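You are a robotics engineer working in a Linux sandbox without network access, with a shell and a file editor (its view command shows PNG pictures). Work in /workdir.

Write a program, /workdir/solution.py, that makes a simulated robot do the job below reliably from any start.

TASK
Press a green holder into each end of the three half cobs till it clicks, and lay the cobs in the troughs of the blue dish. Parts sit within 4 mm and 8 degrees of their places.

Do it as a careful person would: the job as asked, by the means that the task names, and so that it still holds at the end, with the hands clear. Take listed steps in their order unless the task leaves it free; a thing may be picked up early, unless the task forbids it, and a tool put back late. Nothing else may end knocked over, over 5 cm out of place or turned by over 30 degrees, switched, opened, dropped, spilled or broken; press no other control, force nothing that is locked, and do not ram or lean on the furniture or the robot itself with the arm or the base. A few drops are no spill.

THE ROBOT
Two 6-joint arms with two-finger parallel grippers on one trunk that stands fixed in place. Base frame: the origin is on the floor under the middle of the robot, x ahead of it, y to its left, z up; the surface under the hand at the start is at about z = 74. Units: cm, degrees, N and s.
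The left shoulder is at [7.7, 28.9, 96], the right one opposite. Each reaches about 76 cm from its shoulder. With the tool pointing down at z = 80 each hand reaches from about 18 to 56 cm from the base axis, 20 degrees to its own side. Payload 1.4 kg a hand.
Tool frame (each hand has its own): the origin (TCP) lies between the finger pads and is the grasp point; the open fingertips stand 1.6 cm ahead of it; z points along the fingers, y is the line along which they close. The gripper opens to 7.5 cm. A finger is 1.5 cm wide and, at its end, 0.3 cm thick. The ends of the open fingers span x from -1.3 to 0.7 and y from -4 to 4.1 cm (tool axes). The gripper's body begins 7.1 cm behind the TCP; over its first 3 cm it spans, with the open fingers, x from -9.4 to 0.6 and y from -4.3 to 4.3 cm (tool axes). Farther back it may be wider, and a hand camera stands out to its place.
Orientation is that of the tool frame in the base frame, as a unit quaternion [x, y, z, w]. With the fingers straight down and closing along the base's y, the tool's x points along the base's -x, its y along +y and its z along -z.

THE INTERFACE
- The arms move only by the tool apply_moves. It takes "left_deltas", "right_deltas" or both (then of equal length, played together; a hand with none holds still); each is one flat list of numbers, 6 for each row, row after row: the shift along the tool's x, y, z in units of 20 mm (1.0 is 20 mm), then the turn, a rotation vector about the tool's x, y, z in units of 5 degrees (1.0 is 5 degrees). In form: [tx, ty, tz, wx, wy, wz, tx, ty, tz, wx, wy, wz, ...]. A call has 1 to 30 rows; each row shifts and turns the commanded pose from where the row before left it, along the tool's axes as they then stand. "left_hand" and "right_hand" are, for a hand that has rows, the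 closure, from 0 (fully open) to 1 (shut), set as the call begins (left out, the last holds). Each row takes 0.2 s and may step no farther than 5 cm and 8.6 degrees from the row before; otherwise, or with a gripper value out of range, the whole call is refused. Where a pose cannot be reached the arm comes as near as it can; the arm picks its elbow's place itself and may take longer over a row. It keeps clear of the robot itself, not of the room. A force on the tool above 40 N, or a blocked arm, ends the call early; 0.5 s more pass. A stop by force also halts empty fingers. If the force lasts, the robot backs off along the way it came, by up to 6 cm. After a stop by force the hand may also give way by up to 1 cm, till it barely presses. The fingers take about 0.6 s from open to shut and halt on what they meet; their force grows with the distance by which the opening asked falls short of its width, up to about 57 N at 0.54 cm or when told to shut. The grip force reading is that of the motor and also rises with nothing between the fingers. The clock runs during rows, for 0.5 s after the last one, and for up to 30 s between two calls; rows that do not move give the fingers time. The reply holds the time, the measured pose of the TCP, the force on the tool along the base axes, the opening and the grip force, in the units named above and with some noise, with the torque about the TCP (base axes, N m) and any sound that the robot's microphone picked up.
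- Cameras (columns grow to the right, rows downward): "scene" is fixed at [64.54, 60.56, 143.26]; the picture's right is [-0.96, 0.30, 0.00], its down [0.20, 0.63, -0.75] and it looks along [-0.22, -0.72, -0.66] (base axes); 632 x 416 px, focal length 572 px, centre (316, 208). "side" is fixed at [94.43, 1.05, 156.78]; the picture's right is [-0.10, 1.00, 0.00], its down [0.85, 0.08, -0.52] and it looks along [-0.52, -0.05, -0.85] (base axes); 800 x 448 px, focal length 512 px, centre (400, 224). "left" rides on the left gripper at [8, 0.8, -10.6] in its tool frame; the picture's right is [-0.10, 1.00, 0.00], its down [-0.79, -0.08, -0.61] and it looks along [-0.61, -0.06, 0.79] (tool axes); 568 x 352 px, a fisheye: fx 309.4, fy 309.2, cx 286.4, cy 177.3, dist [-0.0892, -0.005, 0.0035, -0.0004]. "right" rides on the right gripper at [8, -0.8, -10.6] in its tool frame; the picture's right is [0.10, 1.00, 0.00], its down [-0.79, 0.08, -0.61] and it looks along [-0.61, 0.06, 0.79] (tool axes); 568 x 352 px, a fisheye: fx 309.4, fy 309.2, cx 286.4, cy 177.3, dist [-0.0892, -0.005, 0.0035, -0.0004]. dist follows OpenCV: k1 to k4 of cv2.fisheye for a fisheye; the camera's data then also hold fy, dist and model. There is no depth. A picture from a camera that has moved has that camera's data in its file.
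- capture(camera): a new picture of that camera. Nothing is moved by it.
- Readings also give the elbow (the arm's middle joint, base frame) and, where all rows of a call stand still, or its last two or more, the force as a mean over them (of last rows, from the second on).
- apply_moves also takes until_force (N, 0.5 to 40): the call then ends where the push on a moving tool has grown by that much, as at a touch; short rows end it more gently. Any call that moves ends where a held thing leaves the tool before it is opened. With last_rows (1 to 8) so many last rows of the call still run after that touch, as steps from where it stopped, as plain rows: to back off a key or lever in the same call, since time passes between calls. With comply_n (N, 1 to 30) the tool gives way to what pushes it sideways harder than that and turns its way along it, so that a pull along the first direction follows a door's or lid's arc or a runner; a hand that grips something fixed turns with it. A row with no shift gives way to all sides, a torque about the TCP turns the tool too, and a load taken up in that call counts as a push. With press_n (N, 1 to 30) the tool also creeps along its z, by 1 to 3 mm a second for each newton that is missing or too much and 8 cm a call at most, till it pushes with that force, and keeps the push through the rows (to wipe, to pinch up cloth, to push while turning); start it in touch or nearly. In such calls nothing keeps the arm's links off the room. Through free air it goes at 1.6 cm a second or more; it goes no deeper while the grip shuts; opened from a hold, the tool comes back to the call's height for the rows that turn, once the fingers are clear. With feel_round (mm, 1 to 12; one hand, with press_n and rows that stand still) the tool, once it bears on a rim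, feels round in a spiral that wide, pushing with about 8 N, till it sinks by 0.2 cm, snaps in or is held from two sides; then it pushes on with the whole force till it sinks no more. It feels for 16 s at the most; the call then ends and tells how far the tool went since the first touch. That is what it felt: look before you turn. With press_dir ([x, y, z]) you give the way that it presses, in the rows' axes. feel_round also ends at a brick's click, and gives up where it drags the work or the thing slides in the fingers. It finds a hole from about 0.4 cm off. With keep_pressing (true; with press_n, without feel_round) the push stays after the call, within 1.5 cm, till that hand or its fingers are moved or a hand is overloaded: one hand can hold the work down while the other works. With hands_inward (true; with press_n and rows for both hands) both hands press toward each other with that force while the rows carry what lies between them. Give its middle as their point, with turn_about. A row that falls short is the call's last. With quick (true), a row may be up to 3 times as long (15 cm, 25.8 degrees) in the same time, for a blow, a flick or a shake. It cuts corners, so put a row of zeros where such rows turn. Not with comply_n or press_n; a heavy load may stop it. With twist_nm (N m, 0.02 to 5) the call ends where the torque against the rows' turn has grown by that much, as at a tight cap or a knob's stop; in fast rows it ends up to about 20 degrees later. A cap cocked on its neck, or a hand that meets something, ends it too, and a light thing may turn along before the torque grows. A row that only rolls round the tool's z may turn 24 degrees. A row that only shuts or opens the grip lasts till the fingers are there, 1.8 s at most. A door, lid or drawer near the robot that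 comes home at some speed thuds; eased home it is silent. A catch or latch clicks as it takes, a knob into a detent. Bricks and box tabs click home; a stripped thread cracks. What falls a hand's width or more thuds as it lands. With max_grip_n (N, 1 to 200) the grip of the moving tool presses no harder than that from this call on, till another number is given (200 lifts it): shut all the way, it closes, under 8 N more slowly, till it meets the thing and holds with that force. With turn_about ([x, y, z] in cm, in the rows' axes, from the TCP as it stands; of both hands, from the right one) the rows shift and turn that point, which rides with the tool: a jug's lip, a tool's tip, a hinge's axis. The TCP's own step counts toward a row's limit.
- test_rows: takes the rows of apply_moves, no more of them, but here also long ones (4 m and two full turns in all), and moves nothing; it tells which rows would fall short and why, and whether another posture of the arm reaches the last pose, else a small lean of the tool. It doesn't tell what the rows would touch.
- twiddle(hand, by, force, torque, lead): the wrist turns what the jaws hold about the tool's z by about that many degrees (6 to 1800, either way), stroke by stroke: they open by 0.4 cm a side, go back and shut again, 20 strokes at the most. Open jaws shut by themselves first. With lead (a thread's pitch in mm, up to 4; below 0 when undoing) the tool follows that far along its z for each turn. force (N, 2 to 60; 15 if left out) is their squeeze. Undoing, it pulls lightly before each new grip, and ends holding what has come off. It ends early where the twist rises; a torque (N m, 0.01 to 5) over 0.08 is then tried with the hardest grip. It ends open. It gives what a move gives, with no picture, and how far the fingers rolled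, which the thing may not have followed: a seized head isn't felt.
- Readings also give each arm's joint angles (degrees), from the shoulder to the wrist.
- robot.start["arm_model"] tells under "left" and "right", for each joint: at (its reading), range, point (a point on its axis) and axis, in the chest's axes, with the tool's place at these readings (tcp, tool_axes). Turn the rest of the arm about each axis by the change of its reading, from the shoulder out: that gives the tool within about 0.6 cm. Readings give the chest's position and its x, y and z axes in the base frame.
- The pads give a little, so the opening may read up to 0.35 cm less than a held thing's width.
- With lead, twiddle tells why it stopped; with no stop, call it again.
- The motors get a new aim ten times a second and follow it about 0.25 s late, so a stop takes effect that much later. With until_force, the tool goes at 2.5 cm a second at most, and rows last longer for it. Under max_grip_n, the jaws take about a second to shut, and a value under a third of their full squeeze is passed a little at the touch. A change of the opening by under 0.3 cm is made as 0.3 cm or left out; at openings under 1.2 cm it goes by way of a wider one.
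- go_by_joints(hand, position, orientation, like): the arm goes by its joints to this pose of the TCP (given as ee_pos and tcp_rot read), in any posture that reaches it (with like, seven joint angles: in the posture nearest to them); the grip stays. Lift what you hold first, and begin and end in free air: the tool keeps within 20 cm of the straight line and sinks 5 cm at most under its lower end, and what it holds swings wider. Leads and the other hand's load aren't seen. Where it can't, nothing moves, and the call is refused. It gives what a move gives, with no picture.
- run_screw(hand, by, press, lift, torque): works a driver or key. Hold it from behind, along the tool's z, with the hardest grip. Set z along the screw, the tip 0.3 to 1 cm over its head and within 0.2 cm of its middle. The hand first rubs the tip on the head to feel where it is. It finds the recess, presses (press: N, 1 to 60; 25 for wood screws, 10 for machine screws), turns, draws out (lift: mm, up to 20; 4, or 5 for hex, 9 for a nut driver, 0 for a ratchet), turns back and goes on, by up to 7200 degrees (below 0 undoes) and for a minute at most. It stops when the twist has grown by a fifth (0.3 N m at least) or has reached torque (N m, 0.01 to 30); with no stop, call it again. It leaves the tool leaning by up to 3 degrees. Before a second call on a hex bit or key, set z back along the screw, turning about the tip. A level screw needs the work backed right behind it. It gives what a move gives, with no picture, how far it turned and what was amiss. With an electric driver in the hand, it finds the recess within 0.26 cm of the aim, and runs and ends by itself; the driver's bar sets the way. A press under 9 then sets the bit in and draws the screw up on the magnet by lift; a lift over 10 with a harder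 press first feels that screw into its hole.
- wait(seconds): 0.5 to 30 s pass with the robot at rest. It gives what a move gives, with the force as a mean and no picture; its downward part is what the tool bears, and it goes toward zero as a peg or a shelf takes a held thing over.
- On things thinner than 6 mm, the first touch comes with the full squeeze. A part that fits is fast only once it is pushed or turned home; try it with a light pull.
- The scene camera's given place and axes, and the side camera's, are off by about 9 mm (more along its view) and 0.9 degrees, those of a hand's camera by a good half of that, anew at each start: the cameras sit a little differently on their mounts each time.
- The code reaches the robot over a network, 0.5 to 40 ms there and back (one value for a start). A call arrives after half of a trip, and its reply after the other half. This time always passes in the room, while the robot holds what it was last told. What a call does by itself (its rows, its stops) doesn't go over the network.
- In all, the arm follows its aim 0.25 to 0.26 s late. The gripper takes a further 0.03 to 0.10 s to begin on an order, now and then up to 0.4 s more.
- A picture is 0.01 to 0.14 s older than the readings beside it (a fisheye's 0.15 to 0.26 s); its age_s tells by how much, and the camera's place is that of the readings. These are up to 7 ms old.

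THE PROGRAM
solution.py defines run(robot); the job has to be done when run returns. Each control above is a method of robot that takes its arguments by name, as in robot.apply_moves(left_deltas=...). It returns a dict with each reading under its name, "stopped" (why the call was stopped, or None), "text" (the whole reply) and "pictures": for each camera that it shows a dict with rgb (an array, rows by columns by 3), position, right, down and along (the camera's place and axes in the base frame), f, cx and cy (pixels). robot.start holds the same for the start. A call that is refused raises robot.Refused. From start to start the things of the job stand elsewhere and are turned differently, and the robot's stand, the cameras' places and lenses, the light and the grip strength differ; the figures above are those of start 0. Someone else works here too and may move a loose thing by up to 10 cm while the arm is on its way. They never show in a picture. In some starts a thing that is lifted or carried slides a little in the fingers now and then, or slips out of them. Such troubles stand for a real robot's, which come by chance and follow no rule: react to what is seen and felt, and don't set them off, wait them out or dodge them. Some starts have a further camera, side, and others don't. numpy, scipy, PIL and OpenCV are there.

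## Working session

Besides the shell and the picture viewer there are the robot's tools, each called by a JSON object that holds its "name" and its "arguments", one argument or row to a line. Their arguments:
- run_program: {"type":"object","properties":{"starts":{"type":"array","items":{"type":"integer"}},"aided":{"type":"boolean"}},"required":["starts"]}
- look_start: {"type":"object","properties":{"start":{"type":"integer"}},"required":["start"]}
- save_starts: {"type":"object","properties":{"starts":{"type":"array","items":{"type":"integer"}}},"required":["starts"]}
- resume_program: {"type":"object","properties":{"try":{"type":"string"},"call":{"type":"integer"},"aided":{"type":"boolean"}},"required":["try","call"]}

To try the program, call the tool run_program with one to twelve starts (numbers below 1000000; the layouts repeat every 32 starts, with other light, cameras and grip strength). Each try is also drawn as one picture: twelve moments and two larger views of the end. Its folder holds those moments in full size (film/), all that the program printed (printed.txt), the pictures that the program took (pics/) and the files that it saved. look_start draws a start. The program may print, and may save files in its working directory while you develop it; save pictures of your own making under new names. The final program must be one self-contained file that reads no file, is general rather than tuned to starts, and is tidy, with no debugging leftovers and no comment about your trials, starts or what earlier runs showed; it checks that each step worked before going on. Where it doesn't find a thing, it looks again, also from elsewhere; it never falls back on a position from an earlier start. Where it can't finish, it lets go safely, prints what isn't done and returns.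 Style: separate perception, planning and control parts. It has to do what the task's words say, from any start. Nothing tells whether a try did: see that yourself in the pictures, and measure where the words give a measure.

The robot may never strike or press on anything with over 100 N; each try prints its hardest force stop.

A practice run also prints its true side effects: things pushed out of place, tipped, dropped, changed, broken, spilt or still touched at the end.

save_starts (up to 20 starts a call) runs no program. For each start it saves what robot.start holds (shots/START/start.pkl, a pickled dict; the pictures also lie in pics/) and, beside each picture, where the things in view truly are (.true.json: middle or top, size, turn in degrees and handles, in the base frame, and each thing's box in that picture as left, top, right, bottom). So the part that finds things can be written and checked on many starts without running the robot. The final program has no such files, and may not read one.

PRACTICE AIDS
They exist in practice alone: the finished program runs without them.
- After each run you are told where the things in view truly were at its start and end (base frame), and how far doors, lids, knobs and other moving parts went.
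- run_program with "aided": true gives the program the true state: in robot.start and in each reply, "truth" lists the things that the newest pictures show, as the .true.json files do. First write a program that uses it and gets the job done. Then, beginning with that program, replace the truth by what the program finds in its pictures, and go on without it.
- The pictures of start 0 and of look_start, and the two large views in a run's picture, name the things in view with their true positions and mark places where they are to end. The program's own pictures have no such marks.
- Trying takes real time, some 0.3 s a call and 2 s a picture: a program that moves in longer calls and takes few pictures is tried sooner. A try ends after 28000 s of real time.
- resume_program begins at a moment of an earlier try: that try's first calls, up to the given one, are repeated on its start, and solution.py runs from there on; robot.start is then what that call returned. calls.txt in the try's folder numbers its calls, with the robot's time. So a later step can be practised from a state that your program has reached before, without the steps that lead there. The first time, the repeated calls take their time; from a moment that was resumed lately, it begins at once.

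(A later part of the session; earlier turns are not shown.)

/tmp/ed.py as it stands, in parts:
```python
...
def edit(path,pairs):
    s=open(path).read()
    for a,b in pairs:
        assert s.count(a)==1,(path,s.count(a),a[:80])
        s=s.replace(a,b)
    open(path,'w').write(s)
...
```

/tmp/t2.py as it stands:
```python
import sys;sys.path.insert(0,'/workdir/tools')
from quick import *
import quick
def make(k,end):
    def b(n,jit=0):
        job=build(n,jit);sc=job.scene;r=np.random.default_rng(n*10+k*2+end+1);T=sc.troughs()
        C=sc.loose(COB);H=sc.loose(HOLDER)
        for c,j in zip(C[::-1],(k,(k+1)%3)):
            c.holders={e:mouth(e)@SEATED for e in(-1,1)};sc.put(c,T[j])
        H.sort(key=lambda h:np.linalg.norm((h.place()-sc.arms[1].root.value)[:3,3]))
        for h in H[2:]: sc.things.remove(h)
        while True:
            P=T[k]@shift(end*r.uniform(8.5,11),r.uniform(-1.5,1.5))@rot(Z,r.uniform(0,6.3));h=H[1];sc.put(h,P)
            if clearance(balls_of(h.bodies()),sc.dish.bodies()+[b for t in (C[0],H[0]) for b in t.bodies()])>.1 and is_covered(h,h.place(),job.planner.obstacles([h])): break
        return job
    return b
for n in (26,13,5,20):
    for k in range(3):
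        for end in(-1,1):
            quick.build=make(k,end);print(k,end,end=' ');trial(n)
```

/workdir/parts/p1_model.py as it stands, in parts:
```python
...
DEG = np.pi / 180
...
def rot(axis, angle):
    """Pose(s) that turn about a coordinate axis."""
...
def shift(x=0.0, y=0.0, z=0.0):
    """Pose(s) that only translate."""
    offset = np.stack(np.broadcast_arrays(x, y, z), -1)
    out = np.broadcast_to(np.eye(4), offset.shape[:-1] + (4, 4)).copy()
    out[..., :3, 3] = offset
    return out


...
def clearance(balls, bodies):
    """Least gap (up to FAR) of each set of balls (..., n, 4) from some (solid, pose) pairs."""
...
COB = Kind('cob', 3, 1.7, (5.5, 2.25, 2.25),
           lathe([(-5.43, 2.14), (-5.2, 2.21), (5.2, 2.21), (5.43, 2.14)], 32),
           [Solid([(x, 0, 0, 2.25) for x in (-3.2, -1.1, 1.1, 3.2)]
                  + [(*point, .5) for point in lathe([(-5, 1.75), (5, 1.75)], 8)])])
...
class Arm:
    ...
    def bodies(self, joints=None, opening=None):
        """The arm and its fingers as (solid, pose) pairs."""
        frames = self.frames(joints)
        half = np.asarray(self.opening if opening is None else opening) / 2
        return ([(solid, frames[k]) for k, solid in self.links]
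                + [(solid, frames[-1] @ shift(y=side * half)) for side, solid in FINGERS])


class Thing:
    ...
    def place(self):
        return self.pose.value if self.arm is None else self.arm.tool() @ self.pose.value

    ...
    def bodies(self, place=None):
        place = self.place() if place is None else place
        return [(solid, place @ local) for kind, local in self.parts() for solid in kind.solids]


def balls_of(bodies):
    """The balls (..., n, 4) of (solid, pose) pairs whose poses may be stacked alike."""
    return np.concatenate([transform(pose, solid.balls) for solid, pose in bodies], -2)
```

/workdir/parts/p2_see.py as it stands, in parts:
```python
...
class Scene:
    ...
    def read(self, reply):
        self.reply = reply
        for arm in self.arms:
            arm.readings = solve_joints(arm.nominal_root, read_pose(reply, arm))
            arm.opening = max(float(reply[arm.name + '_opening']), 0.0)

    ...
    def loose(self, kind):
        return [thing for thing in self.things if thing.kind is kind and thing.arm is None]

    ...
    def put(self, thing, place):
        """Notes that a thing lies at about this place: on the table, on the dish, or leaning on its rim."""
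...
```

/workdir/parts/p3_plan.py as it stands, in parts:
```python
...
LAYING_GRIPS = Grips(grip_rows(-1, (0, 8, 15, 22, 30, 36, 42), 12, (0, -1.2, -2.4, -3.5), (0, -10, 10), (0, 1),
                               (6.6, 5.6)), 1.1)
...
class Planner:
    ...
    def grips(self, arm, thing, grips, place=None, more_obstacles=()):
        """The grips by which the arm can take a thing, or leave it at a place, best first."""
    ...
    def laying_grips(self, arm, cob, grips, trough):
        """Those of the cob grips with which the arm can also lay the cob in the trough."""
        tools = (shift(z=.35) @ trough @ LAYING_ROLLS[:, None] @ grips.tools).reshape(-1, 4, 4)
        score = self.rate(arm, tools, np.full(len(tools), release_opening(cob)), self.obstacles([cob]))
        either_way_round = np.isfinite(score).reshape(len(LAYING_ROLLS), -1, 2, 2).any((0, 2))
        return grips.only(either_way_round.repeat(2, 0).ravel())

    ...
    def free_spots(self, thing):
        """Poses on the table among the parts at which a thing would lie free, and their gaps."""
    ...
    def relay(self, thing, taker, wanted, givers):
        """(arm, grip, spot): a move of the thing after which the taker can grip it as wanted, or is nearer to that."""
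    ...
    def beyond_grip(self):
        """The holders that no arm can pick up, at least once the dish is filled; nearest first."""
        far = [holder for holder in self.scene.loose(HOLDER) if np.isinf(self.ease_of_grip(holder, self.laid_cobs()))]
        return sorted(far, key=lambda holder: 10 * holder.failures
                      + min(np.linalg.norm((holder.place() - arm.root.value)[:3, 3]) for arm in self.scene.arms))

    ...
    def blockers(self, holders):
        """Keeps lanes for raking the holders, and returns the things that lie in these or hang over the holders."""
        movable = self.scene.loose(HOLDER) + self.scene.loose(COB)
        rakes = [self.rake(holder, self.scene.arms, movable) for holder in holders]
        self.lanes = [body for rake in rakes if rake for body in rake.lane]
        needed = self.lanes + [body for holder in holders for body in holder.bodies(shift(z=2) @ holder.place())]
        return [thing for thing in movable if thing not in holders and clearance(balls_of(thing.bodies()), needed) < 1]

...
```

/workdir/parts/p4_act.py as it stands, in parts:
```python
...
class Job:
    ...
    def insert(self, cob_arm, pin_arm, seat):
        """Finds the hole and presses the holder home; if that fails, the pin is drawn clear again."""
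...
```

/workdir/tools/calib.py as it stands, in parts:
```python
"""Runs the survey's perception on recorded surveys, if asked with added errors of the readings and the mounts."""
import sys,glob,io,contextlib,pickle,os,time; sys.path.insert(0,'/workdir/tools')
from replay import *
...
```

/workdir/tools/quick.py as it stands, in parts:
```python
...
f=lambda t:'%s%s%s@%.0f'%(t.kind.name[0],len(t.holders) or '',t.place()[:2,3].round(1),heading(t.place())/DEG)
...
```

```bash
cd /workdir && sed -n 250,292p parts/p3_plan.py; sed -n 1,400p parts/p4_act.py | head -c 26000
```

```text
        """The best stroke that draws a holder nearer; None if there is none."""
        obstacles = self.obstacles([holder, *ignore])
        place = holder.place()
        best, best_score = None, -np.inf
        for arm, swerve in itertools.product(arms, (0, -15, 15, -30, 30, -45, 45)):
            way = (place - arm.root.value)[:2, 3]
            azimuth = np.arctan2(way[Y], way[X]) + swerve * DEG
            tools, penalty = raking_tools(place, azimuth)
            score = self.rate(arm, tools, np.zeros(len(tools)), obstacles, RAKE_HOVER) - penalty
            lane = []
            for length in np.arange(0, 13, 2):
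                pull = shift(*-length * rot(Z, azimuth)[:3, X])
                tools, score, penalty = (values[np.isfinite(score)] for values in (tools, score, penalty))
                balls = balls_of(holder.bodies(pull @ place))
                room = clearance(balls, obstacles)
                if not len(tools) or length and (room < .4 or self.scene.outside(balls, self.scene.patch).max() > 1):
                    break
                hands = balls_of(arm.bodies(arm.solve(pull @ tools), np.zeros(len(tools))))
                gap = clearance(hands, obstacles)
                rating = self.rate(arm, pull @ tools, np.zeros(len(tools)), obstacles, RAKE_HOVER) - penalty
                score = np.where(gap > .6, np.minimum(score, rating + np.minimum(gap, 2) - 2), -np.inf)
                total = score.max() + min(room, 2.5) + length * np.cos(swerve * DEG) / 2.5 - abs(swerve) / 30
                lane.append(pull)
                if length >= 4 and total > best_score:
                    best, best_score = (arm, tools[np.argmax(score)], list(lane)), total
        if best is None:
            return None
        arm, tool, lane = best
        swept = [body for pull in lane[::-2]
                 for body in holder.bodies(pull @ place) + arm.bodies(arm.solve(pull @ tool), 0)]
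        return Rake(arm, tool, lane[-1][:3, 3], swept)

    def blockers(self, holders):
        """Keeps lanes for raking the holders, and returns the things that lie in these or hang over the holders."""
        movable = self.scene.loose(HOLDER) + self.scene.loose(COB)
        rakes = [self.rake(holder, self.scene.arms, movable) for holder in holders]
        self.lanes = [body for rake in rakes if rake for body in rake.lane]
        needed = self.lanes + [body for holder in holders for body in holder.bodies(shift(z=2) @ holder.place())]
        return [thing for thing in movable if thing not in holders and clearance(balls_of(thing.bodies()), needed) < 1]

    # ---- the order of the work

    def cramps(self, arm, places):
# ======================================================================================
# Control: moving the arms, and the steps of the job
# ======================================================================================

ROW_UNITS = np.r_[[2.0] * 3, [5 * DEG] * 3]
ROWS_PER_CALL = 30
ROW_TURN = 7.5 * DEG
FREE_PACE, LOADED_PACE, CAREFUL_PACE = 3.2, 2.2, 1.0      # cm for each row
NO_PUSH = np.zeros(3)
RAKE_FORCE = 1.8
SURE_OF_PIN = .5
MOST_TRIM = np.radians([1, 1, 1.3, 3.5, 3.5, 3.5])
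CLOSE_GAP = 1.3                         # between pin and cob for the last look
POKES = np.array([(0, 0, 0), (0, 0, 0), (0, 0, .3), (0, 0, -.3), (0, .3, 0), (0, -.3, 0)])


class Driver:
    """Plays joint angles on the robot as rows, and keeps the scene's readings up to date."""

    def __init__(self, robot, scene):
        self.robot, self.scene = robot, scene
        self.aims = {arm: arm.readings for arm in scene.arms}       # what is commanded, as readings
        self.goals = {arm: arm.joints() for arm in scene.arms}      # the true joints that this is meant to give
        self.trims = {arm: np.zeros(6) for arm in scene.arms}       # what friction asks for on top
        self.adrift = set()                                         # arms whose command is not exactly known

    def capture(self, camera):
        return self.scene.picture(camera, self.robot.capture(camera=camera)['pictures'][camera])

    def give(self, arm, joints, push=NO_PUSH):
        """How far the joints yield to the load that the hand carries and to a push that it gives."""
        frames = arm.frames(joints)
        local, weight = (arm.load.pose.value[:3, 3], arm.load.kind.weight) if arm.load else (TIP, 0)
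        return joint_torques(frames, transform(frames[-1], local[None])[..., 0, :], push + weight * UP) / STIFFNESS

    def aim(self, arm, joints, push=NO_PUSH):
        """The readings to command so that the joints truly stand at these angles while the hand pushes."""
        bend = FLEX_SHARE * (self.give(arm, joints, push) - self.give(arm, joints))
        aim = joints - arm.error(joints - arm.zero.value) + self.give(arm, joints, push) + bend + self.trims[arm]
        return np.clip(aim, JOINT_LOW, JOINT_HIGH)

    def rows(self, corners, pace):
        """Aims, one for each row, that lead the arms (arm -> aims) through their corners in step."""
        ways = {arm: np.r_[[self.aims[arm]], aims] for arm, aims in corners.items()}
        counts = 1
        for arm, way in ways.items():
            tools = link_frames(arm.nominal_root, np.linspace(way[:-1], way[1:], 9))[-1]
            steps = inverse(tools[:-1]) @ tools[1:]
            turns = np.arccos(np.clip((np.trace(steps, axis1=-2, axis2=-1) - 2) / 2, -1, 1))
            need = np.maximum(np.linalg.norm(steps[..., :3, 3], axis=-1) / pace, turns / ROW_TURN).max(0) * 8
            counts = np.maximum(counts, np.ceil(need).astype(int))
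        return {arm: np.concatenate([np.linspace(first, last, count + 1)[1:]
                                     for first, last, count in zip(way, way[1:], counts)]) for arm, way in ways.items()}

    def play(self, corners, pace=CAREFUL_PACE, **options):
        """Moves the arms through aims and lets them come to rest; returns what was heard."""
        paths = self.rows({arm: np.r_[aims, [aims[-1]] * 2] for arm, aims in corners.items()}, pace)
        count = len(next(iter(paths.values())))
        paths = {arm: paths.get(arm, np.tile(self.aims[arm], (count, 1))) for arm in self.scene.arms}
        heard = ''
        for first in range(0, count, ROWS_PER_CALL):
            stretches = {arm: path[first:first + ROWS_PER_CALL] for arm, path in paths.items()}
            for arm, aims in stretches.items():
                tools = link_frames(arm.nominal_root, np.r_[[self.aims[arm]], aims])[-1]
                steps = [to_step(step) / ROW_UNITS for step in inverse(tools[:-1]) @ tools[1:]]
                options[arm.name + '_deltas'] = np.round(steps, 9).ravel().tolist()
            try:
                reply = self.robot.apply_moves(**options)
            except self.robot.Refused as refusal:
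                self.goals = {arm: arm.joints() for arm in paths}
                raise Trouble(f'a move was refused: {refusal}') from refusal
            self.aims.update({arm: aims[-1] for arm, aims in stretches.items()})
            self.scene.read(reply)
            heard += ''.join(line for line in reply['text'].split('\n') if line.startswith('heard'))
            short = re.search(r'out of reach.*?row (\d+).*', reply['text'])
            if reply['stopped'] or short:
                for arm, aims in stretches.items():
                    self.take_over(arm, arm.readings if reply['stopped'] else aims[:int(short[1])][-1])
                self.adrift = set(paths)
                raise Trouble(reply['stopped'] or short[0])
        return heard

    def take_over(self, arm, aim):
        """Goes on from where a call has ended early: after a stop the robot aims at the pose that it has."""
        self.aims[arm], self.goals[arm], self.trims[arm] = aim, arm.joints(), np.zeros(6)

    def anchor(self, arm):
        """Commands the pose that the arm has in free air as a whole, so that rows start from a known one again."""
        self.take_over(arm, self.aim(arm, arm.joints()))
        tool = link_frames(arm.nominal_root, self.aims[arm])[-1]
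        try:
            self.scene.read(self.robot.go_by_joints(hand=arm.name, position=tool[:3, 3].tolist(),
                                                    orientation=Rotation.from_matrix(tool[:3, :3]).as_quat().tolist(),
                                                    like=list(self.scene.reply[arm.name + '_joint angles'])))
            self.adrift.remove(arm)
        except self.robot.Refused as refusal:
            print('Trouble:', refusal)

    def follow(self, arm, corners, opening=None):
        """Goes through free air by the corners of a way, pausing at each so as not to cut it."""
        self.trims[arm] = np.zeros(6)
        if arm in self.adrift:
            self.anchor(arm)
        self.goals[arm] = corners[-1]
        options = {} if opening is None else {arm.name + '_hand': 1 - opening / FULL_OPENING}
        pace = LOADED_PACE if arm.load else FREE_PACE
        self.play({arm: np.repeat(self.aim(arm, np.array(corners)), 2, 0)[:-1]}, pace, **options)
        if np.abs(arm.joints() - corners[-1]).max() > 7 * DEG:
            self.goals[arm] = arm.joints()
            self.adrift.add(arm)
            raise Trouble(f'the {arm.name} arm did not get to where it was sent')

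    def line(self, arm, tool, push=NO_PUSH, pace=CAREFUL_PACE):
        """Takes the tool along a straight line."""
        start = arm.tool(self.goals[arm])
        step = to_step(inverse(start) @ tool)
        shares = np.linspace(0, 1, int(np.linalg.norm(step[:3]) / pace) + 2)[1:]
        joints = arm.solve(np.array([start @ from_step(share * step) for share in shares]))
        if arm.slack(joints).min() < -DEG:
            raise Trouble(f'the {arm.name} arm cannot go straight on')
        self.goals[arm] = joints[-1]
        return self.play({arm: self.aim(arm, joints, push)}, 1.3 * pace)

    def settle(self, arm, tolerance):
        """Trims the aim till the hand, in free air, stands at its goal in spite of the joints' friction."""
        goal = self.goals[arm]
        for leniency in np.linspace(1, 2.5, 8):
            miss = to_step(inverse(arm.tool()) @ arm.tool(goal))
            if np.linalg.norm(miss * (1, 1, 1, 5, 5, 5)) < tolerance * leniency:
                return
            self.trims[arm] = np.clip(self.trims[arm] + .6 * (goal - arm.joints()), -MOST_TRIM, MOST_TRIM)
            self.play({arm: [self.aim(arm, goal)]})
        if np.linalg.norm((arm.tool() - arm.tool(goal))[:3, 3]) > .55:
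            self.trims[arm] = np.zeros(6)
            self.adrift.add(arm)
            raise Trouble(f'something is in the way of the {arm.name} hand')

    def grip(self, arm, opening):
        """Sets the fingers; they squeeze the harder the more the opening falls short of what they hold."""
        arm.asked_opening = opening
        self.play({arm: [self.aims[arm]] * 3}, **{arm.name + '_hand': 1 - opening / FULL_OPENING})


class Press:
    """Pushes a holder and a cob together along their axis.

    The joints are soft, so each arm aims beyond its place by what they yield to the force.
    Places of the pin's tip are given from the mouth of the hole, with x pointing into it.
    """

    def __init__(self, driver, cob_arm, pin_arm, seat):
        self.driver, self.cob_arm, self.pin_arm = driver, cob_arm, pin_arm
        self.mouth = seat @ inverse(SEATED)
        self.axes = (cob_arm.load.place() @ self.mouth)[:3, :3]
        self.holding, self.start = driver.goals[cob_arm], pin_arm.tool(driver.goals[pin_arm])
        self.force, self.clicked = 0.0, False
        self.first = self.aimed = self.tip()

    def tip(self):
        """Where the tip is, allowing for the unread bend of the links."""
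        places = []
        for arm, force in ((self.cob_arm, -self.force), (self.pin_arm, self.force)):
            joints = arm.joints()
            bend = self.driver.give(arm, joints, force * self.axes[:, X]) - self.driver.give(arm, joints)
            places.append(arm.tool(joints - FLEX_SHARE * bend) @ arm.load.pose.value)
        return (inverse(places[0] @ self.mouth) @ places[1] @ shift(PIN_TIP))[:3, 3]

    def push(self, force, tip):
        """Aims at a force and a place of the tip; returns where that has got to."""
        driver = self.driver
        count = 3 + int(abs(force - self.force) / 2)
        pushes = np.linspace(self.force, force, count)[1:, None] * self.axes[:, X]
        moves = (np.linspace(self.aimed, tip, count)[1:] - self.first) @ self.axes.T
        pressing = self.pin_arm.solve(shift(*moves.T) @ self.start)
        self.force, self.aimed, driver.goals[self.pin_arm] = force, np.array(tip), pressing[-1]
        heard = driver.play({self.pin_arm: driver.aim(self.pin_arm, pressing, pushes),
                             self.cob_arm: driver.aim(self.cob_arm, self.holding, -pushes)})
        self.clicked |= 'snap' in heard or 'click' in heard
        return self.tip()

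    def taken_over(self):
        """The same press, begun anew from where the arms stand after a trouble."""
        if self.driver.goals[self.cob_arm] is self.holding:
            return self
        press = Press(self.driver, self.cob_arm, self.pin_arm, self.mouth @ SEATED)
        press.clicked = self.clicked
        return press

    def touch(self, offset):
        """Steps the tip onto the cob along the camera's line of sight, on which errors of distance do not matter."""
        camera = self.pin_arm.tool() @ self.driver.scene.cameras[self.pin_arm.name].value
        sight = ((self.pin_arm.load.place() @ shift(PIN_TIP))[:3, 3] - camera[:3, 3]) @ self.axes
        sight /= max(sight[X], np.linalg.norm(sight) * .7)
        trim = np.zeros(3)
        for depth in np.arange(-.9, 1, .3):
            tip = self.push(0, offset + depth * sight + trim)
            if depth > 0 and tip[X] < depth - .5:
                break
            trim += (offset + tip[X] * sight - tip) * (0, 1, 1)
        return tip

    def advance(self, force, origin):
        """Pushes on along the axis through a point."""
        tip = self.push(force, (np.clip(self.tip()[X] + .15, origin[X], PIN_DEPTH + .5), *origin[1:]))
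        if tip[X] > PIN_DEPTH + 1.3 or np.linalg.norm((tip - origin)[1:]) > .9 + force / 40:
            raise Trouble('the holder slid off the cob')
        return tip

    def enter(self, offset, most_force):
        """Feeds the pin in with a light push; False, with the pin drawn back, if it bears on the cob's face instead."""
        touched = self.touch(offset)
        for force in range(2, most_force + 1, 2):
            if self.advance(force, touched)[X] > touched[X] + .6 or self.clicked:
                return True
        self.push(0, touched)
        return self.push(0, touched - (CLOSE_GAP, 0, 0))[X] > touched[X] - .3

    def drive_home(self):
        entered = self.tip()
        while not self.clicked and self.force < PRESS_FORCE + 2:
            self.advance(self.force + 2, entered)
        self.push(0, self.tip())
        self.push(0, self.tip())

    def withdraw(self):
        """Draws the pin clear, pulling if the hole holds it; False if it sits fast."""
        stuck = self.push(0, self.tip())
        clear = (min(stuck[X], 0) - CLOSE_GAP, *stuck[1:])
        for force in range(0, -13, -2):
            if self.push(force, clear)[X] < clear[X] + .7:
                self.push(0, clear)
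                return True
        self.push(0, stuck)
        return False


class Job:
    """Decides from the state of the scene what comes next, does it, and checks it."""

    def __init__(self, robot):
        self.scene = Scene(robot.start)
        self.planner = Planner(self.scene)
        self.driver = Driver(robot, self.scene)
        self.surveys, self.surveyed = 0, False
        self.given_up = 0       # how many things the last hunt left missing
        self.reviews = 0        # of all places, when no next step was left

    # ---- moving about

    def make_way(self, arm, postures):
        """Sends the other arm aside if it is near any of the postures, to where it does not lock this one in."""
        planner, other = self.planner, self.scene.other(arm)
        needed = [body for joints in postures for body in planner.reach_of(arm, joints)]
        if clearance(balls_of(planner.reach_of(other)), needed) < ARMS_APART:
            way_back = np.linspace(postures[0], rest(arm), 5)[1:3]
            needed += [body for joints in way_back for body in planner.reach_of(arm, joints)]
            for place in planner.waiting_places(other, needed)[:8]:
                way = planner.route(other, place)
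                if way is not None:
                    return self.driver.follow(other, way[1:])

    def travel(self, arm, goal, then=(), opening=None):
        """Brings the arm to a posture, with room for those that follow it."""
        self.make_way(arm, [goal, *then])
        way = self.planner.route(arm, goal)
        if way is None:
            self.make_way(arm, [*np.linspace(arm.joints(), goal, 6), *then])
            way = self.planner.route(arm, goal)
        if way is None:
            raise Trouble(f'no free way for the {arm.name} arm')
        self.driver.follow(arm, way[1:], opening)

    def hover(self, arm, tool, opening=None):
        self.travel(arm, arm.solve(shift(z=HOVER) @ tool), [arm.solve(tool)], opening)

    def descend(self, arm, tool):
        for height, tolerance in ((.8, .1), (0, .12)):
            self.driver.line(arm, shift(z=height) @ tool)
            self.driver.settle(arm, tolerance)

    def feel_for_table(self, arm, tool):
        """Lets the fingertips, which stand just above the table, sink lightly onto it."""
        lower = shift(z=-.8) @ tool
        if arm.slack(arm.solve(lower)) > 0:
            self.driver.line(arm, lower)
        else:
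            self.driver.line(arm, tool, push=-UP)

    def rise(self, arm):
        """Lifts the hand straight up, as far as the arm allows."""
        tools = shift(z=np.linspace(0, HOVER, 11)) @ arm.tool(self.driver.goals[arm])
        able = np.cumprod(arm.slack(arm.solve(tools)) > 0).sum()
        if able > 1:
            self.driver.line(arm, tools[able - 1])

    # ---- looking

    def view_of(self, arm, target):
        """A picture, in a list, of a point from a new side; none if the arm finds no such place."""
        posture = self.planner.view(arm, target)
        way = None if posture is None else self.planner.route(arm, posture)
        if way is None:
            return []
        self.driver.follow(arm, way[1:], None if arm.load else FULL_OPENING)
        return [self.driver.capture(arm.name)]

    def look_closer(self, target):
        """The same by whichever arm is better placed for it, with the scene refined by it."""
        arm = min(self.scene.arms, key=lambda arm: np.linalg.norm(target - arm.root.value[:3, 3]) + 30 * bool(arm.load))
        pictures = self.view_of(arm, target) or self.view_of(self.scene.other(arm), target)
        for picture in pictures:
            self.scene.observe(picture)
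        return pictures

    def look_round(self):
        pictures = [self.driver.capture(camera) for camera in self.scene.cameras]
        self.scene.confirm(pictures, [])
        self.scene.find(pictures)

    def to_rest(self, arm):
        self.travel(arm, rest(arm))

    def find_dish(self):
        """Pictures, taken with the arms drawn in, in which the dish has been found."""
        scene, driver = self.scene, self.driver
        pictures = []
        for swing in (0, 25, -25):
            for arm in scene.arms:
                driver.follow(arm, [rest(arm, swing)], FULL_OPENING)
            pictures += [driver.capture(camera) for camera in (scene.cameras if swing else scene.fixed)]
            scene.find(pictures if swing else pictures[:1], [DISH])
            if scene.dish in scene.things:
                scene.confirm(pictures, [])
                return pictures
        raise Trouble('the dish was not found')

    def survey(self):
        """Learns the arms' true geometry and the places of all things from views round the dish."""
        scene = self.scene
        scene.forget()
        self.surveys += 1
        pictures = self.find_dish()
        scene.map_patch()
        scene.find_leaflet(pictures)
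        for arm in scene.arms:
            for target in scene.around_dish():
                for picture in self.view_of(arm, target):
                    if all(earlier.camera != arm.name for earlier in pictures):
                        scene.turn_wrist(arm, picture)
                    scene.observe(picture)
                    pictures.append(picture)
            self.to_rest(arm)
        scene.find(pictures)
        agreed = scene.refit(pictures)
        scene.observe(self.driver.capture(scene.fixed[0]))
        if scene.dish in scene.missing or self.surveys < 3 and (scene.dish.match < .5 or not agreed):
            raise Trouble('the views of the parts do not agree')
        scene.map_patch()
        scene.find_leaflet(pictures)
        self.surveyed = True

    def hunt(self):
        """Looks for the missing things: from where the cameras are, then where they were last, then all round."""
        scene = self.scene
        self.given_up = len(scene.missing)
        pictures = [self.driver.capture(camera) for camera in scene.cameras]
        targets = [thing.place()[:3, 3] for thing in scene.missing if thing.place()[Z, 3] > TABLE][:2] * 2
        for target in [None, *targets, *scene.around_dish() * 2]:
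            if target is not None:
                pictures = pictures[-4:] + self.look_closer(target)
            scene.find(pictures)
            if not scene.missing:
                break
        self.given_up = len(scene.missing)
        scene.confirm(pictures, [])
        scene.map_patch()

    def look_for_pin(self, holder):
        holder.pin_looks += 1
        self.look_closer(holder.place()[:3, 3])

    def check_lying(self, arm, thing, tolerance=1.0):
        """Makes sure from close by that a thing lies where it is thought to."""
        scene = self.scene
        scene.unsettle(thing)
        pictures, matches = [], []
        for camera in [arm.name] + scene.fixed:
            pictures.append(self.driver.capture(camera))
            scene.observe(pictures[-1])
            matches.append(thing.match)
            if thing is not scene.dish and np.isfinite(thing.match):
                break
        if not (all(not match < .5 for match in matches) if thing is scene.dish else matches[-1] > .7):
            before = thing.place()
            scene.lose(thing)
            scene.find(pictures, [thing.kind])
            if thing in scene.missing or np.linalg.norm((thing.place() - before)[:3, 3]) > tolerance:
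                raise Trouble(f'a {thing.kind.name} is not where it was')
            scene.observe(pictures[0])
```

```bash
cd /workdir && sed -n 400,730p parts/p4_act.py
```

```text
    def check_held(self, arm, look=False):
        """Makes sure that the hand still holds its load; for a cob, or if asked, also sees how."""
        thing = arm.load
        if not arm.holds():
            raise Trouble(f'the {arm.name} hand does not hold its {thing.kind.name}')
        if look or thing.kind is COB:
            self.scene.observe_load(self.driver.capture(arm.name), thing)

    # ---- taking and leaving things

    def take(self, arm, thing, grip):
        scene, driver = self.scene, self.driver
        thing.failures += 1
        self.hover(arm, upright(thing.place()) @ grip.tool, grip.opening)
        before = thing.place()
        self.check_lying(arm, thing)
        if before[:3, X] @ thing.place()[:3, X] < 0:
            if thing.kind is HOLDER:
                raise Trouble('the holder lies the other way round')
            scene.turn_round(thing)
        tool = upright(thing.place()) @ grip.tool
        if not np.isfinite(self.planner.rate(arm, tool[None], np.array([grip.opening]),
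                                             self.planner.obstacles([thing]), leeway=True)[0]):
            raise Trouble(f'no room to grip the {thing.kind.name}')
        self.descend(arm, tool)
        if thing.kind is HOLDER:
            self.feel_for_table(arm, tool)
        driver.grip(arm, grip.shut)
        scene.attach(thing, arm)
        thing.roll = inverse(upright(thing.place())) @ thing.place()
        self.rise(arm)
        self.check_held(arm)
        thing.failures -= 1

    def leave(self, arm, place, tolerance=np.inf):
        """Sets the load down at a place, anew if it lands too far off along its axis, and sees where it lies."""
        scene, driver, thing = self.scene, self.driver, arm.load
        tool = place @ inverse(thing.pose.value)
        for _ in range(3):
            self.descend(arm, shift(z=.25) @ tool)
            driver.line(arm, tool, push=-.7 * thing.kind.weight * UP)
            miss = (inverse(place) @ thing.place())[X, 3]
            if abs(miss) < tolerance:
                break
            tool = shift(*-.8 * miss * place[:3, X]) @ tool
        scene.detach(arm)
        driver.grip(arm, release_opening(thing))
        self.rise(arm)
        self.check_lying(arm, thing)

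    def carry(self, arm, place):
        self.hover(arm, place @ inverse(arm.load.pose.value))
        self.check_held(arm)
        shunned = self.planner.shunned
        self.planner.shunned = shunned + arm.load.bodies(place)
        self.leave(arm, place)
        self.planner.shunned = shunned

    def set_aside(self, arm):
        """Puts the load down on a free spot of the table."""
        place = self.planner.resting_place(arm)
        if place is None:
            raise Trouble(f'no room to put the {arm.load.kind.name} down')
        self.carry(arm, place)

    def rake(self, holder, arms):
        """Draws a holder that no grip reaches nearer, with the back of a finger; False if no arm can."""
        scene, driver = self.scene, self.driver
        rake = self.planner.rake(holder, arms)
        if rake is None:
            return False
        holder.failures += 1
        arm, pull, before = rake.arm, shift(*rake.pull), holder.place()
        driver.grip(arm, 3)
        self.travel(arm, arm.solve(shift(z=RAKE_HOVER) @ rake.tool), arm.solve(np.array([rake.tool, pull @ rake.tool])))
        self.check_lying(arm, holder)
        tool = shift(*(holder.place() - before)[:3, 3]) @ rake.tool
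        driver.grip(arm, 0)
        driver.line(arm, shift(z=.5) @ tool)
        driver.settle(arm, .15)
        for place, force in ((tool, RAKE_FORCE), (pull @ tool, RAKE_FORCE), (pull @ tool, 0)):
            driver.line(arm, place, push=-force * UP)
        scene.put(holder, shift(*.9 * rake.pull) @ holder.place())
        self.rise(arm)
        driver.grip(arm, 3)
        self.check_lying(arm, holder, np.inf)
        if np.linalg.norm((holder.place() - before)[:3, 3]) > 2:
            holder.failures -= 1
        return True

    def relay(self, thing, taker, grips, givers):
        """Moves a thing so that the taker can grip it, or nearer to that; False if no arm can."""
        move = self.planner.relay(thing, taker, grips, givers)
        if move:
            giver, grip, spot = move
            self.take(giver, thing, grip)
            self.carry(giver, spot @ thing.roll)
        return bool(move)

    def fetch_holder(self, taker, givers):
        """Brings one more holder to where the taker can grip it for pressing; False if none can be."""
        ready = [holder for holder, _ in self.planner.ready_holders(taker)]
        others = sorted((holder for holder in self.scene.loose(HOLDER) if holder not in ready), key=lambda holder:
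                        np.linalg.norm(holder.place()[:3, 3] - taker.root.value[:3, 3]) + 20 * holder.failures)
        return (any(self.relay(holder, taker, PRESS_GRIPS, givers) for holder in others)
                or any(self.rake(holder, givers) for holder in others if holder.failures < 8))

    # ---- pressing a holder in

    def line_up(self, cob_arm, pin_arm, seat):
        """Looks at cob and holder, and brings the pin onto the cob's axis, close before the hole."""
        for arm in (cob_arm, pin_arm):
            self.check_held(arm, look=True)
        target = cob_arm.load.place() @ seat @ shift(-PIN_DEPTH - CLOSE_GAP)
        self.driver.line(pin_arm, target @ inverse(pin_arm.load.pose.value))

    def insert(self, cob_arm, pin_arm, seat):
        """Finds the hole and presses the holder home; if that fails, the pin is drawn clear again."""
        self.line_up(cob_arm, pin_arm, seat)
        for offset in POKES:
            self.line_up(cob_arm, pin_arm, seat)
            if cob_arm.holds_by_tips():
                break
            press = Press(self.driver, cob_arm, pin_arm, seat)
            try:
                if not press.enter(offset, 12 if pin_arm.load.failures > 1 else 8):
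                    continue
                press.drive_home()
            except Trouble as trouble:
                print('Trouble:', trouble)
                if not (cob_arm.holds() and pin_arm.holds()):
                    return False
                press = press.taken_over()
            return press.clicked or not press.withdraw()
        return False

    def press(self, cob_arm, pin_arm):
        scene, driver = self.scene, self.driver
        cob, holder = cob_arm.load, pin_arm.load
        holder.failures += 1
        for thing in (cob, holder):
            thing.presses += 1
        ends = [end for end in (-1, 1) if end not in cob.holders]
        found = self.planner.meeting(cob_arm, pin_arm, ends) or self.planner.meeting(cob_arm, pin_arm, ends, ANY_ROLL)
        if found is None:
            raise Trouble('the hands cannot meet with these grips')
        end, meeting = found
        apart = lambda: cob.place() @ meeting.seat @ shift(-STANDOFF) @ inverse(holder.pose.value)
        self.travel(cob_arm, cob_arm.solve(meeting.cob @ inverse(cob.pose.value)))
        way = self.planner.route(pin_arm, pin_arm.solve(apart()))
        if way is None:
            raise Trouble('no free way to the cob')
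        driver.follow(pin_arm, way[1:])
        seated = self.insert(cob_arm, pin_arm, meeting.seat)
        if seated:
            scene.join(cob, end, meeting.seat, pin_arm)
            driver.grip(pin_arm, 3.2)
        driver.line(pin_arm, apart())
        if not seated:
            raise Trouble('the holder did not click in')

    # ---- the whole job

    def lay(self, arm):
        scene, cob = self.scene, arm.load
        place = self.planner.laying_place(arm)
        if place is None:
            cob.failures += 1
            return self.set_aside(arm)
        local = inverse(scene.dish.place()) @ place
        self.hover(arm, place @ inverse(cob.pose.value))
        self.check_held(arm)
        self.check_lying(arm, scene.dish)
        cob.allowance = max(cob.allowance + .05, .45)   # from here it is seen only roughly
        self.leave(arm, scene.dish.place() @ local, .13)

    def go_on(self, cob_arm):
        """The next step with the cob that an arm holds; after a slide or a failed press, things are gripped anew."""
        pin_arm = self.scene.other(cob_arm)
        if len(cob_arm.load.holders) == 2:
            self.lay(cob_arm)
        elif cob_arm.holds_by_tips():
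            self.set_aside(cob_arm)
        elif pin_arm.load and pin_arm.load.presses:
            self.set_aside(pin_arm)
        elif pin_arm.load:
            self.press(cob_arm, pin_arm)
        elif cob_arm.load.presses >= 2:
            cob_arm.load.failures += 1
            self.set_aside(cob_arm)
        elif ready := self.planner.ready_holders(pin_arm):
            self.take(pin_arm, *ready[0])
        elif not self.fetch_holder(pin_arm, [pin_arm]):
            self.set_aside(cob_arm)

    def gather(self):
        """The next step toward having all holders within reach of a grip; False if there is none."""
        scene, planner = self.scene, self.planner
        far = [holder for holder in planner.beyond_grip() if holder.failures < 8]
        free = [arm for arm in scene.arms if not arm.load]
        for thing in planner.blockers([holder for holder in far if planner.ease_of_grip(holder) <= 0]):
            takers = [(arm, grips) for arm, cob, grips in planner.jobs() if cob is thing][:2]
            takers += [(arm, PRESS_GRIPS if thing.kind is HOLDER else COB_GRIPS) for arm in scene.arms]
            if thing.failures < 4 and any(self.relay(thing, arm, grips, free) for arm, grips in takers):
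                return True
        return any(self.bring_in(holder, free) for holder in far)

    def bring_in(self, holder, arms):
        """Moves a holder from a poor place: by a grip if that is easy or nothing else will do, or else by raking."""
        lift = lambda: any(self.relay(holder, taker, PRESS_GRIPS, arms) for taker in self.scene.arms)
        return self.planner.ease_of_grip(holder) > 0 and lift() or self.rake(holder, arms) or lift()

    def begin(self):
        """The next step toward holding a cob, with holders ready for it; False if there is none."""
        for arm, cob, grips in self.planner.jobs():
            other = self.scene.other(arm)
            free = [hand for hand in self.scene.arms if not hand.load]
            pairs = self.planner.ready_holders(other)
            ready = len(pairs) + bool(other.load)
            cramping = [pair for pair in pairs if not pair[0].failures and self.planner.cramps(other, pair[0].place())]
            direct = self.planner.grips(arm, cob, grips)
            if arm.load:
                self.set_aside(arm)
            elif ready + len(cob.holders) < 2 and self.fetch_holder(other, free):
                pass
            elif not ready and len(cob.holders) < 2:
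                continue
            elif direct and cramping and not other.load and len(cob.holders) < 2:
                self.take(other, *cramping[0])
            elif direct:
                self.take(arm, cob, direct[min(cob.failures, len(direct) - 1)])
            elif not self.relay(cob, arm, grips, free):
                continue
            return True
        return False

    def step(self):
        """Does the next thing; False when nothing is left to do."""
        scene = self.scene
        self.given_up = min(self.given_up, len(scene.missing))
        for thing in [thing for thing in scene.things if thing.arm is None and thing.misses >= 2]:
            scene.lose(thing)
        cob_arms = [arm for arm in scene.arms if arm.load and arm.load.kind is COB]
        unsure = [holder for holder in scene.loose(HOLDER) if holder.pin_votes < SURE_OF_PIN and holder.pin_looks < 4]
        if not self.surveyed:
            self.survey()
        elif len(scene.missing) > self.given_up:
            self.hunt()
        elif unsure:
            self.look_for_pin(unsure[0])
        elif cob_arms:
            self.go_on(cob_arms[0])
        elif not (self.gather() or self.begin()):
            return self.review()
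        return True

    def clear_hands(self):
        for arm in self.scene.arms:
            if arm.load:
                self.set_aside(arm)
            self.to_rest(arm)

    def review(self):
        """Frees the hands and takes a fresh look; True if there is something to look for or to put right."""
        scene = self.scene
        self.clear_hands()
        scene.reconsider(.25 + .035 * self.reviews)
        self.look_closer(scene.dish.place()[:3, 3])
        self.clear_hands()
        self.look_round()
        doubtful = [thing for thing in scene.loose(HOLDER) + scene.loose(COB)
                    if thing.misses >= 2 or thing.kind is HOLDER or not scene.is_done(thing)]
        if self.reviews >= 4 or not (doubtful or scene.lacks(COB)):
            return False
        self.reviews, self.given_up = self.reviews + 1, 0
        for thing in doubtful:
            scene.lose(thing)
        return True

    def recover(self):
        """Notes what the hands have lost, gets them clear of the table, and looks whether things have moved."""
        scene = self.scene
        for arm in scene.arms:
            if arm.load and not arm.holds():
                opening = release_opening(arm.load)
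                scene.lose(arm.load)
                self.driver.grip(arm, max(opening, arm.opening))
            if arm.tool()[Z, 3] < TABLE + HOVER:
                self.rise(arm)
        self.look_round()

    def persist(self, step, most_steps):
        """Repeats a step, and recovers from troubles, till it returns False; True if it came to that."""
        in_a_row = 0
        for _ in range(most_steps):
            try:
                if in_a_row:
                    self.recover()
                if not step():
                    return True
                in_a_row = 0
            except Trouble as trouble:
                print('Trouble:', trouble)
                in_a_row += 1
                if in_a_row > 8:
                    break
        return False

    def report(self):
        scene = self.scene
        faults = [f'a cob has {len(cob.holders)} of its 2 holders and lies {scene.misfit(cob)[0]:.1f} cm off a trough'
                  for cob in scene.things if cob.kind is COB and not scene.is_done(cob)]
        faults += [f'a {thing.kind.name} was not found' for thing in scene.missing]
        print('Not done: ' + '; '.join(faults) if faults else 'Done.')

    def run(self):
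        if not self.persist(self.step, 90) and self.surveyed:
            self.persist(self.clear_hands, 5)
        self.report()


def run(robot):
    Job(robot).run()
```

```bash
cd /workdir && grep -n "class Thing" -A45 parts/p1_model.py parts/p2_see.py | head -90; grep -n "failures" parts/*.py
```

```text
parts/p1_model.py:335:class Thing:
parts/p1_model.py-336-    """A dish, cob or holder; its pose is in the base frame, or in the tool frame of the arm that holds it."""
parts/p1_model.py-337-
parts/p1_model.py-338-    def __init__(self, kind, pose):
parts/p1_model.py-339-        self.kind, self.pose = kind, pose
parts/p1_model.py-340-        self.arm = None
parts/p1_model.py-341-        self.roll = np.eye(4)   # of a held thing: its pose, as it lay, from the upright one
parts/p1_model.py-342-        self.gripped = None     # of a held thing: its pose in the hand as the fingers shut
parts/p1_model.py-343-        self.width = 0.0        # of a held thing: the opening at which they halted
parts/p1_model.py-344-        self.presses = 0        # of a held thing: presses in a row with this grip that did not end in a click
parts/p1_model.py-345-        self.holders = {}       # of a cob: end -> pose of the holder that sits in it
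parts/p1_model.py-346-        self.pin_votes = 0.0    # of a holder: evidence that the pin lies along +x
parts/p1_model.py-347-        self.pin_looks = 0      # of a holder: extra looks taken to tell that
parts/p1_model.py-348-        self.misses = 0         # pictures in a row that did not show it in its place
parts/p1_model.py-349-        self.match = 0.0        # share of its outline that the last picture confirmed
parts/p1_model.py-350-        self.failures = 0       # steps with it that went wrong
parts/p1_model.py-351-        self.allowance = .4     # of a cob: how far off a trough it may seem to lie
parts/p1_model.py-352-
parts/p1_model.py-353-    def place(self):
parts/p1_model.py-354-        return self.pose.value if self.arm is None else self.arm.tool() @ self.pose.value
parts/p1_model.py-355-
parts/p1_model.py-356-    def parts(self):
parts/p1_model.py-357-        return [(self.kind, np.eye(4))] + [(HOLDER, local) for local in self.holders.values()]
parts/p1_model.py-358-
parts/p1_model.py-359-    def bodies(self, place=None):
parts/p1_model.py-360-        place = self.place() if place is None else place
parts/p1_model.py-361-        return [(solid, place @ local) for kind, local in self.parts() for solid in kind.solids]
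parts/p1_model.py-362-
parts/p1_model.py-363-
parts/p1_model.py-364-def balls_of(bodies):
parts/p1_model.py-365-    """The balls (..., n, 4) of (solid, pose) pairs whose poses may be stacked alike."""
parts/p1_model.py-366-    return np.concatenate([transform(pose, solid.balls) for solid, pose in bodies], -2)
parts/p1_model.py-367-
parts/p1_model.py-368-
parts/p1_model.py:350:        self.failures = 0       # steps with it that went wrong
parts/p3_plan.py:246:        return sorted(far, key=lambda holder: 10 * holder.failures
parts/p3_plan.py:305:        pairs = [(holder, grips[holder.failures % len(grips)]) for holder, grips in pairs if grips]
parts/p3_plan.py:307:                      + 2 * pair[0].failures + 3 * self.cramps(arm, pair[0].place()))
parts/p3_plan.py:328:                         + (-direct[0].score / 10 if direct else 1.5) + cob.failures / 2 + 2 * bool(arm.load))
parts/p4_act.py:413:        thing.failures += 1
parts/p4_act.py:433:        thing.failures -= 1
parts/p4_act.py:472:        holder.failures += 1
parts/p4_act.py:488:            holder.failures -= 1
parts/p4_act.py:504:                        np.linalg.norm(holder.place()[:3, 3] - taker.root.value[:3, 3]) + 20 * holder.failures)
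parts/p4_act.py:506:                or any(self.rake(holder, givers) for holder in others if holder.failures < 8))
parts/p4_act.py:526:                if not press.enter(offset, 12 if pin_arm.load.failures > 1 else 8):
parts/p4_act.py:540:        holder.failures += 1
parts/p4_act.py:568:            cob.failures += 1
parts/p4_act.py:589:            cob_arm.load.failures += 1
parts/p4_act.py:599:        far = [holder for holder in planner.beyond_grip() if holder.failures < 8]
parts/p4_act.py:604:            if thing.failures < 4 and any(self.relay(thing, arm, grips, free) for arm, grips in takers):
parts/p4_act.py:620:            cramping = [pair for pair in pairs if not pair[0].failures and self.planner.cramps(other, pair[0].place())]
parts/p4_act.py:631:                self.take(arm, cob, direct[min(cob.failures, len(direct) - 1)])
```

```bash
cd /workdir && export OMP_NUM_THREADS=1 && sed 's/^for n in (26.*/quick.build=make(2,-1);trial(5,verbose=True)\nsys.exit()\nfor n in ():/' /tmp/t2.py > /tmp/t3.py && timeout 200 python3 /tmp/t3.py 2>&1 | head -40
```

```text
take left c[57.8 24. ]@46 slant30 sc2.6 1s
carry left [38.1  7.5] 1s
take right c2[52.2  3. ]@-135 slant30 sc2.0 2s
carry right [36.1 -6.5] 2s
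take left c2[36.1 -6.5]@150 slant15 sc3.2 8s
lay left 8s
take right c2[52.2  3. ]@-135 slant30 sc2.0 10s
carry right [36.1 -6.5] 10s
take left c2[36.1 -6.5]@150 slant15 sc3.2 15s
lay left 15s
take right c2[52.2  3. ]@-135 slant30 sc2.0 17s
carry right [36.1 -6.5] 17s
take left c2[36.1 -6.5]@150 slant15 sc3.2 23s
lay left 23s
take right c2[52.2  3. ]@-135 slant30 sc2.0 24s
carry right [36.1 -6.5] 24s
take left c2[36.1 -6.5]@150 slant15 sc3.2 30s
lay left 30s
take right c2[52.2  3. ]@-135 slant30 sc2.0 31s
carry right [36.1 -6.5] 32s
take left c2[36.1 -6.5]@150 slant15 sc3.2 37s
lay left 37s
take right c2[52.2  3. ]@-135 slant30 sc2.0 39s
carry right [36.1 -6.5] 39s
take left c2[36.1 -6.5]@150 slant15 sc3.2 45s
lay left 45s
take right c2[52.2  3. ]@-135 slant30 sc2.0 46s
carry right [36.1 -6.5] 46s
take left c2[36.1 -6.5]@150 slant15 sc3.2 52s
lay left 52s
take right c2[52.2  3. ]@-135 slant30 sc2.0 53s
carry right [36.1 -6.5] 54s
take left c2[36.1 -6.5]@150 slant15 sc3.2 59s
lay left 59s
take right c2[52.2  3. ]@-135 slant30 sc2.0 61s
carry right [36.1 -6.5] 61s
take left c2[36.1 -6.5]@150 slant15 sc3.2 67s
lay left 67s
take right c2[52.2  3. ]@-135 slant30 sc2.0 69s
carry right [36.1 -6.5] 69s
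```

```bash
cd /workdir && export OMP_NUM_THREADS=1 && cat > /tmp/t4.py <<'E'
exec(open('/tmp/t2.py').read().split('for n in (26')[0])
job=make(2,-1)(5);sc=job.scene;pl=job.planner
print(*map(f,sc.things))
far=pl.beyond_grip();print(*map(f,far))
B=pl.blockers(far);print('blockers',*map(f,B))
for c in sc.loose(COB):
    for a in sc.arms:
        g=pl.grips(a,c,LAYING_GRIPS);print(f(c),a.name,len(g),g and g[0].score, len(pl.laying_grips(a,c,LAYING_GRIPS,c.place()).tools))
E
timeout 200 python3 /tmp/t4.py
```

```text
d[56.8 -1.6]@-135 c[57.8 24. ]@46 c2[52.2  3. ]@-135 c2[61.4 -6.2]@-135 h[ 34.7 -15.4]@-156 h[67.6  1.7]@29
h[67.6  1.7]@29
blockers c[57.8 24. ]@46 c2[52.2  3. ]@-135 c2[61.4 -6.2]@-135
c[57.8 24. ]@46 left 130 2.896794444332585 292
c[57.8 24. ]@46 right 0 [] 0
c2[52.2  3. ]@-135 left 100 1.44641918773118 288
c2[52.2  3. ]@-135 right 100 2.009615242269576 208
c2[61.4 -6.2]@-135 left 0 [] 0
c2[61.4 -6.2]@-135 right 70 1.553982646973362 156
```

```bash
cd /workdir && export OMP_NUM_THREADS=1 && cat >> /tmp/t4.py <<'E'
C=sc.loose(COB)
for c in C:
    if abs(c.place()[0,3]-57.8)<.3: sc.put(c,shift(38.1,7.5,c.place()[2,3])@rot(Z,.5))
    elif abs(c.place()[0,3]-52.2)<.3: sc.put(c,shift(36.1,-6.5,c.place()[2,3])@rot(Z,150*DEG))
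    else: far_c=c
B=pl.blockers(far);print('blockers',*map(f,B))
sp,g=pl.free_spots(far_c);print(len(sp))
pl.lanes=[]
sp,g=pl.free_spots(far_c);print(len(sp))
print(sc.patch.value if hasattr(sc.patch,'value') else sc.patch)
E
timeout 200 python3 /tmp/t4.py | tail -12
```

```text
 [ -0.5   -0.87   0.78]
 [  0.92  -0.38 -66.16]
 [  0.92  -0.4  -65.45]
 [  0.71  -0.71 -52.1 ]
 [ -0.92   0.38  22.68]
 [ -0.68   0.73  17.09]
 [ -0.38   0.92  -4.11]
 [ -0.57   0.82   9.87]
 [  0.92   0.38 -78.13]
 [  0.6    0.8  -59.72]
 [  0.38  -0.92 -39.44]
 [  0.55  -0.83 -44.74]]
```

```bash
cd /workdir && export OMP_NUM_THREADS=1 && sed -i '$d' /tmp/t4.py && timeout 200 python3 /tmp/t4.py | tail -4
```

```text
c2[61.4 -6.2]@-135 right 70 1.553982646973362 156
blockers c2[61.4 -6.2]@-135
0
228
```

```bash
cd /workdir && export OMP_NUM_THREADS=1 && cat tools/ed.py | head -20; cat > /tmp/e.py <<'E'
import sys;sys.path.insert(0,'/workdir/tools')
from ed import *
edit('/workdir/parts/p3_plan.py',[('''        """Keeps lanes for raking the holders, and returns the things that lie in these or hang over the holders."""
''','''        """Keeps lanes for raking the holders, and returns the things that hang over the holders or lie in these."""
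'''),('''        needed = self.lanes + [body for holder in holders for body in holder.bodies(shift(z=2) @ holder.place())]
        return [thing for thing in movable if thing not in holders and clearance(balls_of(thing.bodies()), needed) < 1]
''','''        lifted = [body for holder in holders for body in holder.bodies(shift(z=2) @ holder.place())]
        return list(dict.fromkeys(thing for needed in (lifted, self.lanes) for thing in movable
                                  if thing not in holders and clearance(balls_of(thing.bodies()), needed) < 1))
''')])
edit('/workdir/parts/p1_model.py',[('''        self.failures = 0       # steps with it that went wrong
''','''        self.failures = 0       # steps with it that went wrong
        self.removals = 0       # times that it has been moved out of a holder's way
''')])
edit('/workdir/parts/p4_act.py',[('''            if thing.failures < 4 and any(self.relay(thing, arm, grips, free) for arm, grips in takers):
                return True
''','''            if thing.failures + thing.removals < 4 and any(self.relay(thing, *taker, free) for taker in takers):
                thing.removals += 1
                return True
''')])
E
python3 /tmp/e.py; timeout 300 python3 /tmp/t3.py 2>&1 | head -60
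```

```text
import sys
def edit(path,pairs):
    s=open(path).read()
    for a,b in pairs:
        assert s.count(a)==1,(path,s.count(a),a[:80])
        s=s.replace(a,b)
    open(path,'w').write(s)
def between(path,start,end,new):
    s=open(path).read();assert s.count(start)==1,(start,s.count(start));i=s.index(start);j=s.index(end,i+1) if end else len(s)
    open(path,'w').write(s[:i]+new+s[j:])
P1,P2,P3,P4=['/workdir/parts/%s.py'%p for p in('p1_model','p2_see','p3_plan','p4_act')]
take right c2[61.4 -6.2]@-135 slant42 sc1.6 2s
carry right [40.1 -8.5] 2s
take left c[57.8 24. ]@46 slant30 sc2.6 3s
carry left [38.1  7.5] 3s
rake [67.6  1.7] h[61.2 10.7]@14 11s
take right c2[40.1 -8.5]@135 slant30 sc3.2 12s
lay right 12s
take right h[ 34.7 -15.4]@-156 slant0 sc3.0 12s
carry right [30.1 -0.5] 12s
take right c[38.1  7.5]@45 slant30 sc3.2 13s
take left h[30.1 -0.5]@-135 slant20 sc3.2 13s
press right left 13s
take left h[61.2 10.7]@14 slant27 sc1.3 13s
press right left 13s
lay right 13s
Done.
5 OK 13s {'dr': 1, 'ca': 3, 'se': 0} cobs R L R R {}
```

```bash
cd /workdir && export OMP_NUM_THREADS=1 && (timeout 560 python3 /tmp/t2.py 2>&1 | cut -c1-200)
```

```text
0 -1 26 OK 6s {'dr': 1, 'ca': 4, 'se': 0} cobs L L R L {}
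0 1 26 OK 5s {'dr': 0, 'ca': 4, 'se': 0} cobs L R L {}
1 -1 26 OK 5s {'dr': 0, 'ca': 5, 'se': 1} cobs R L L L {}
1 1 26 OK 6s {'dr': 0, 'ca': 5, 'se': 1} cobs R L L L {}
2 -1 26 OK 19s {'dr': 3, 'ca': 5, 'se': 1} cobs R L L R L R L {}
2 1 26 OK 5s {'dr': 0, 'ca': 5, 'se': 1} cobs R R L L {}
0 -1 13 OK 5s {'dr': 0, 'ca': 4, 'se': 0} cobs L L L {}
0 1 13 OK 6s {'dr': 1, 'ca': 3, 'se': 0} cobs L L L {}
1 -1 13 OK 6s {'dr': 1, 'ca': 3, 'se': 0} cobs L L L {}
1 1 13 OK 6s {'dr': 0, 'ca': 4, 'se': 0} cobs L L L {}
2 -1 13 OK 5s {'dr': 0, 'ca': 4, 'se': 0} cobs L L L {}
2 1 13 OK 5s {'dr': 0, 'ca': 4, 'se': 0} cobs L L L {}
0 -1 5 OK 5s {'dr': 0, 'ca': 4, 'se': 0} cobs R R L {}
0 1 5 OK 5s {'dr': 0, 'ca': 3, 'se': 0} cobs R R L {}
1 -1 5 OK 7s {'dr': 1, 'ca': 3, 'se': 0} cobs R L R R {}
1 1 5 OK 7s {'dr': 0, 'ca': 4, 'se': 0} cobs R L L R {}
2 -1 5 OK 13s {'dr': 1, 'ca': 3, 'se': 0} cobs R L R R {}
2 1 5 OK 6s {'dr': 0, 'ca': 4, 'se': 0} cobs R R L R {}
0 -1 20 OK 4s {'dr': 0, 'ca': 4, 'se': 0} cobs L R L {}
0 1 20 OK 5s {'dr': 0, 'ca': 4, 'se': 0} cobs L R L {}
1 -1 20 OK 6s {'dr': 0, 'ca': 6, 'se': 2} cobs L L L L L {}
1 1 20 OK 5s {'dr': 0, 'ca': 5, 'se': 1} cobs L L L L {}
2 -1 20 OK 10s {'dr': 2, 'ca': 6, 'se': 1} cobs R L L R L R L {}
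2 1 20 OK 5s {'dr': 0, 'ca': 4, 'se': 1} cobs R R L L {}
```

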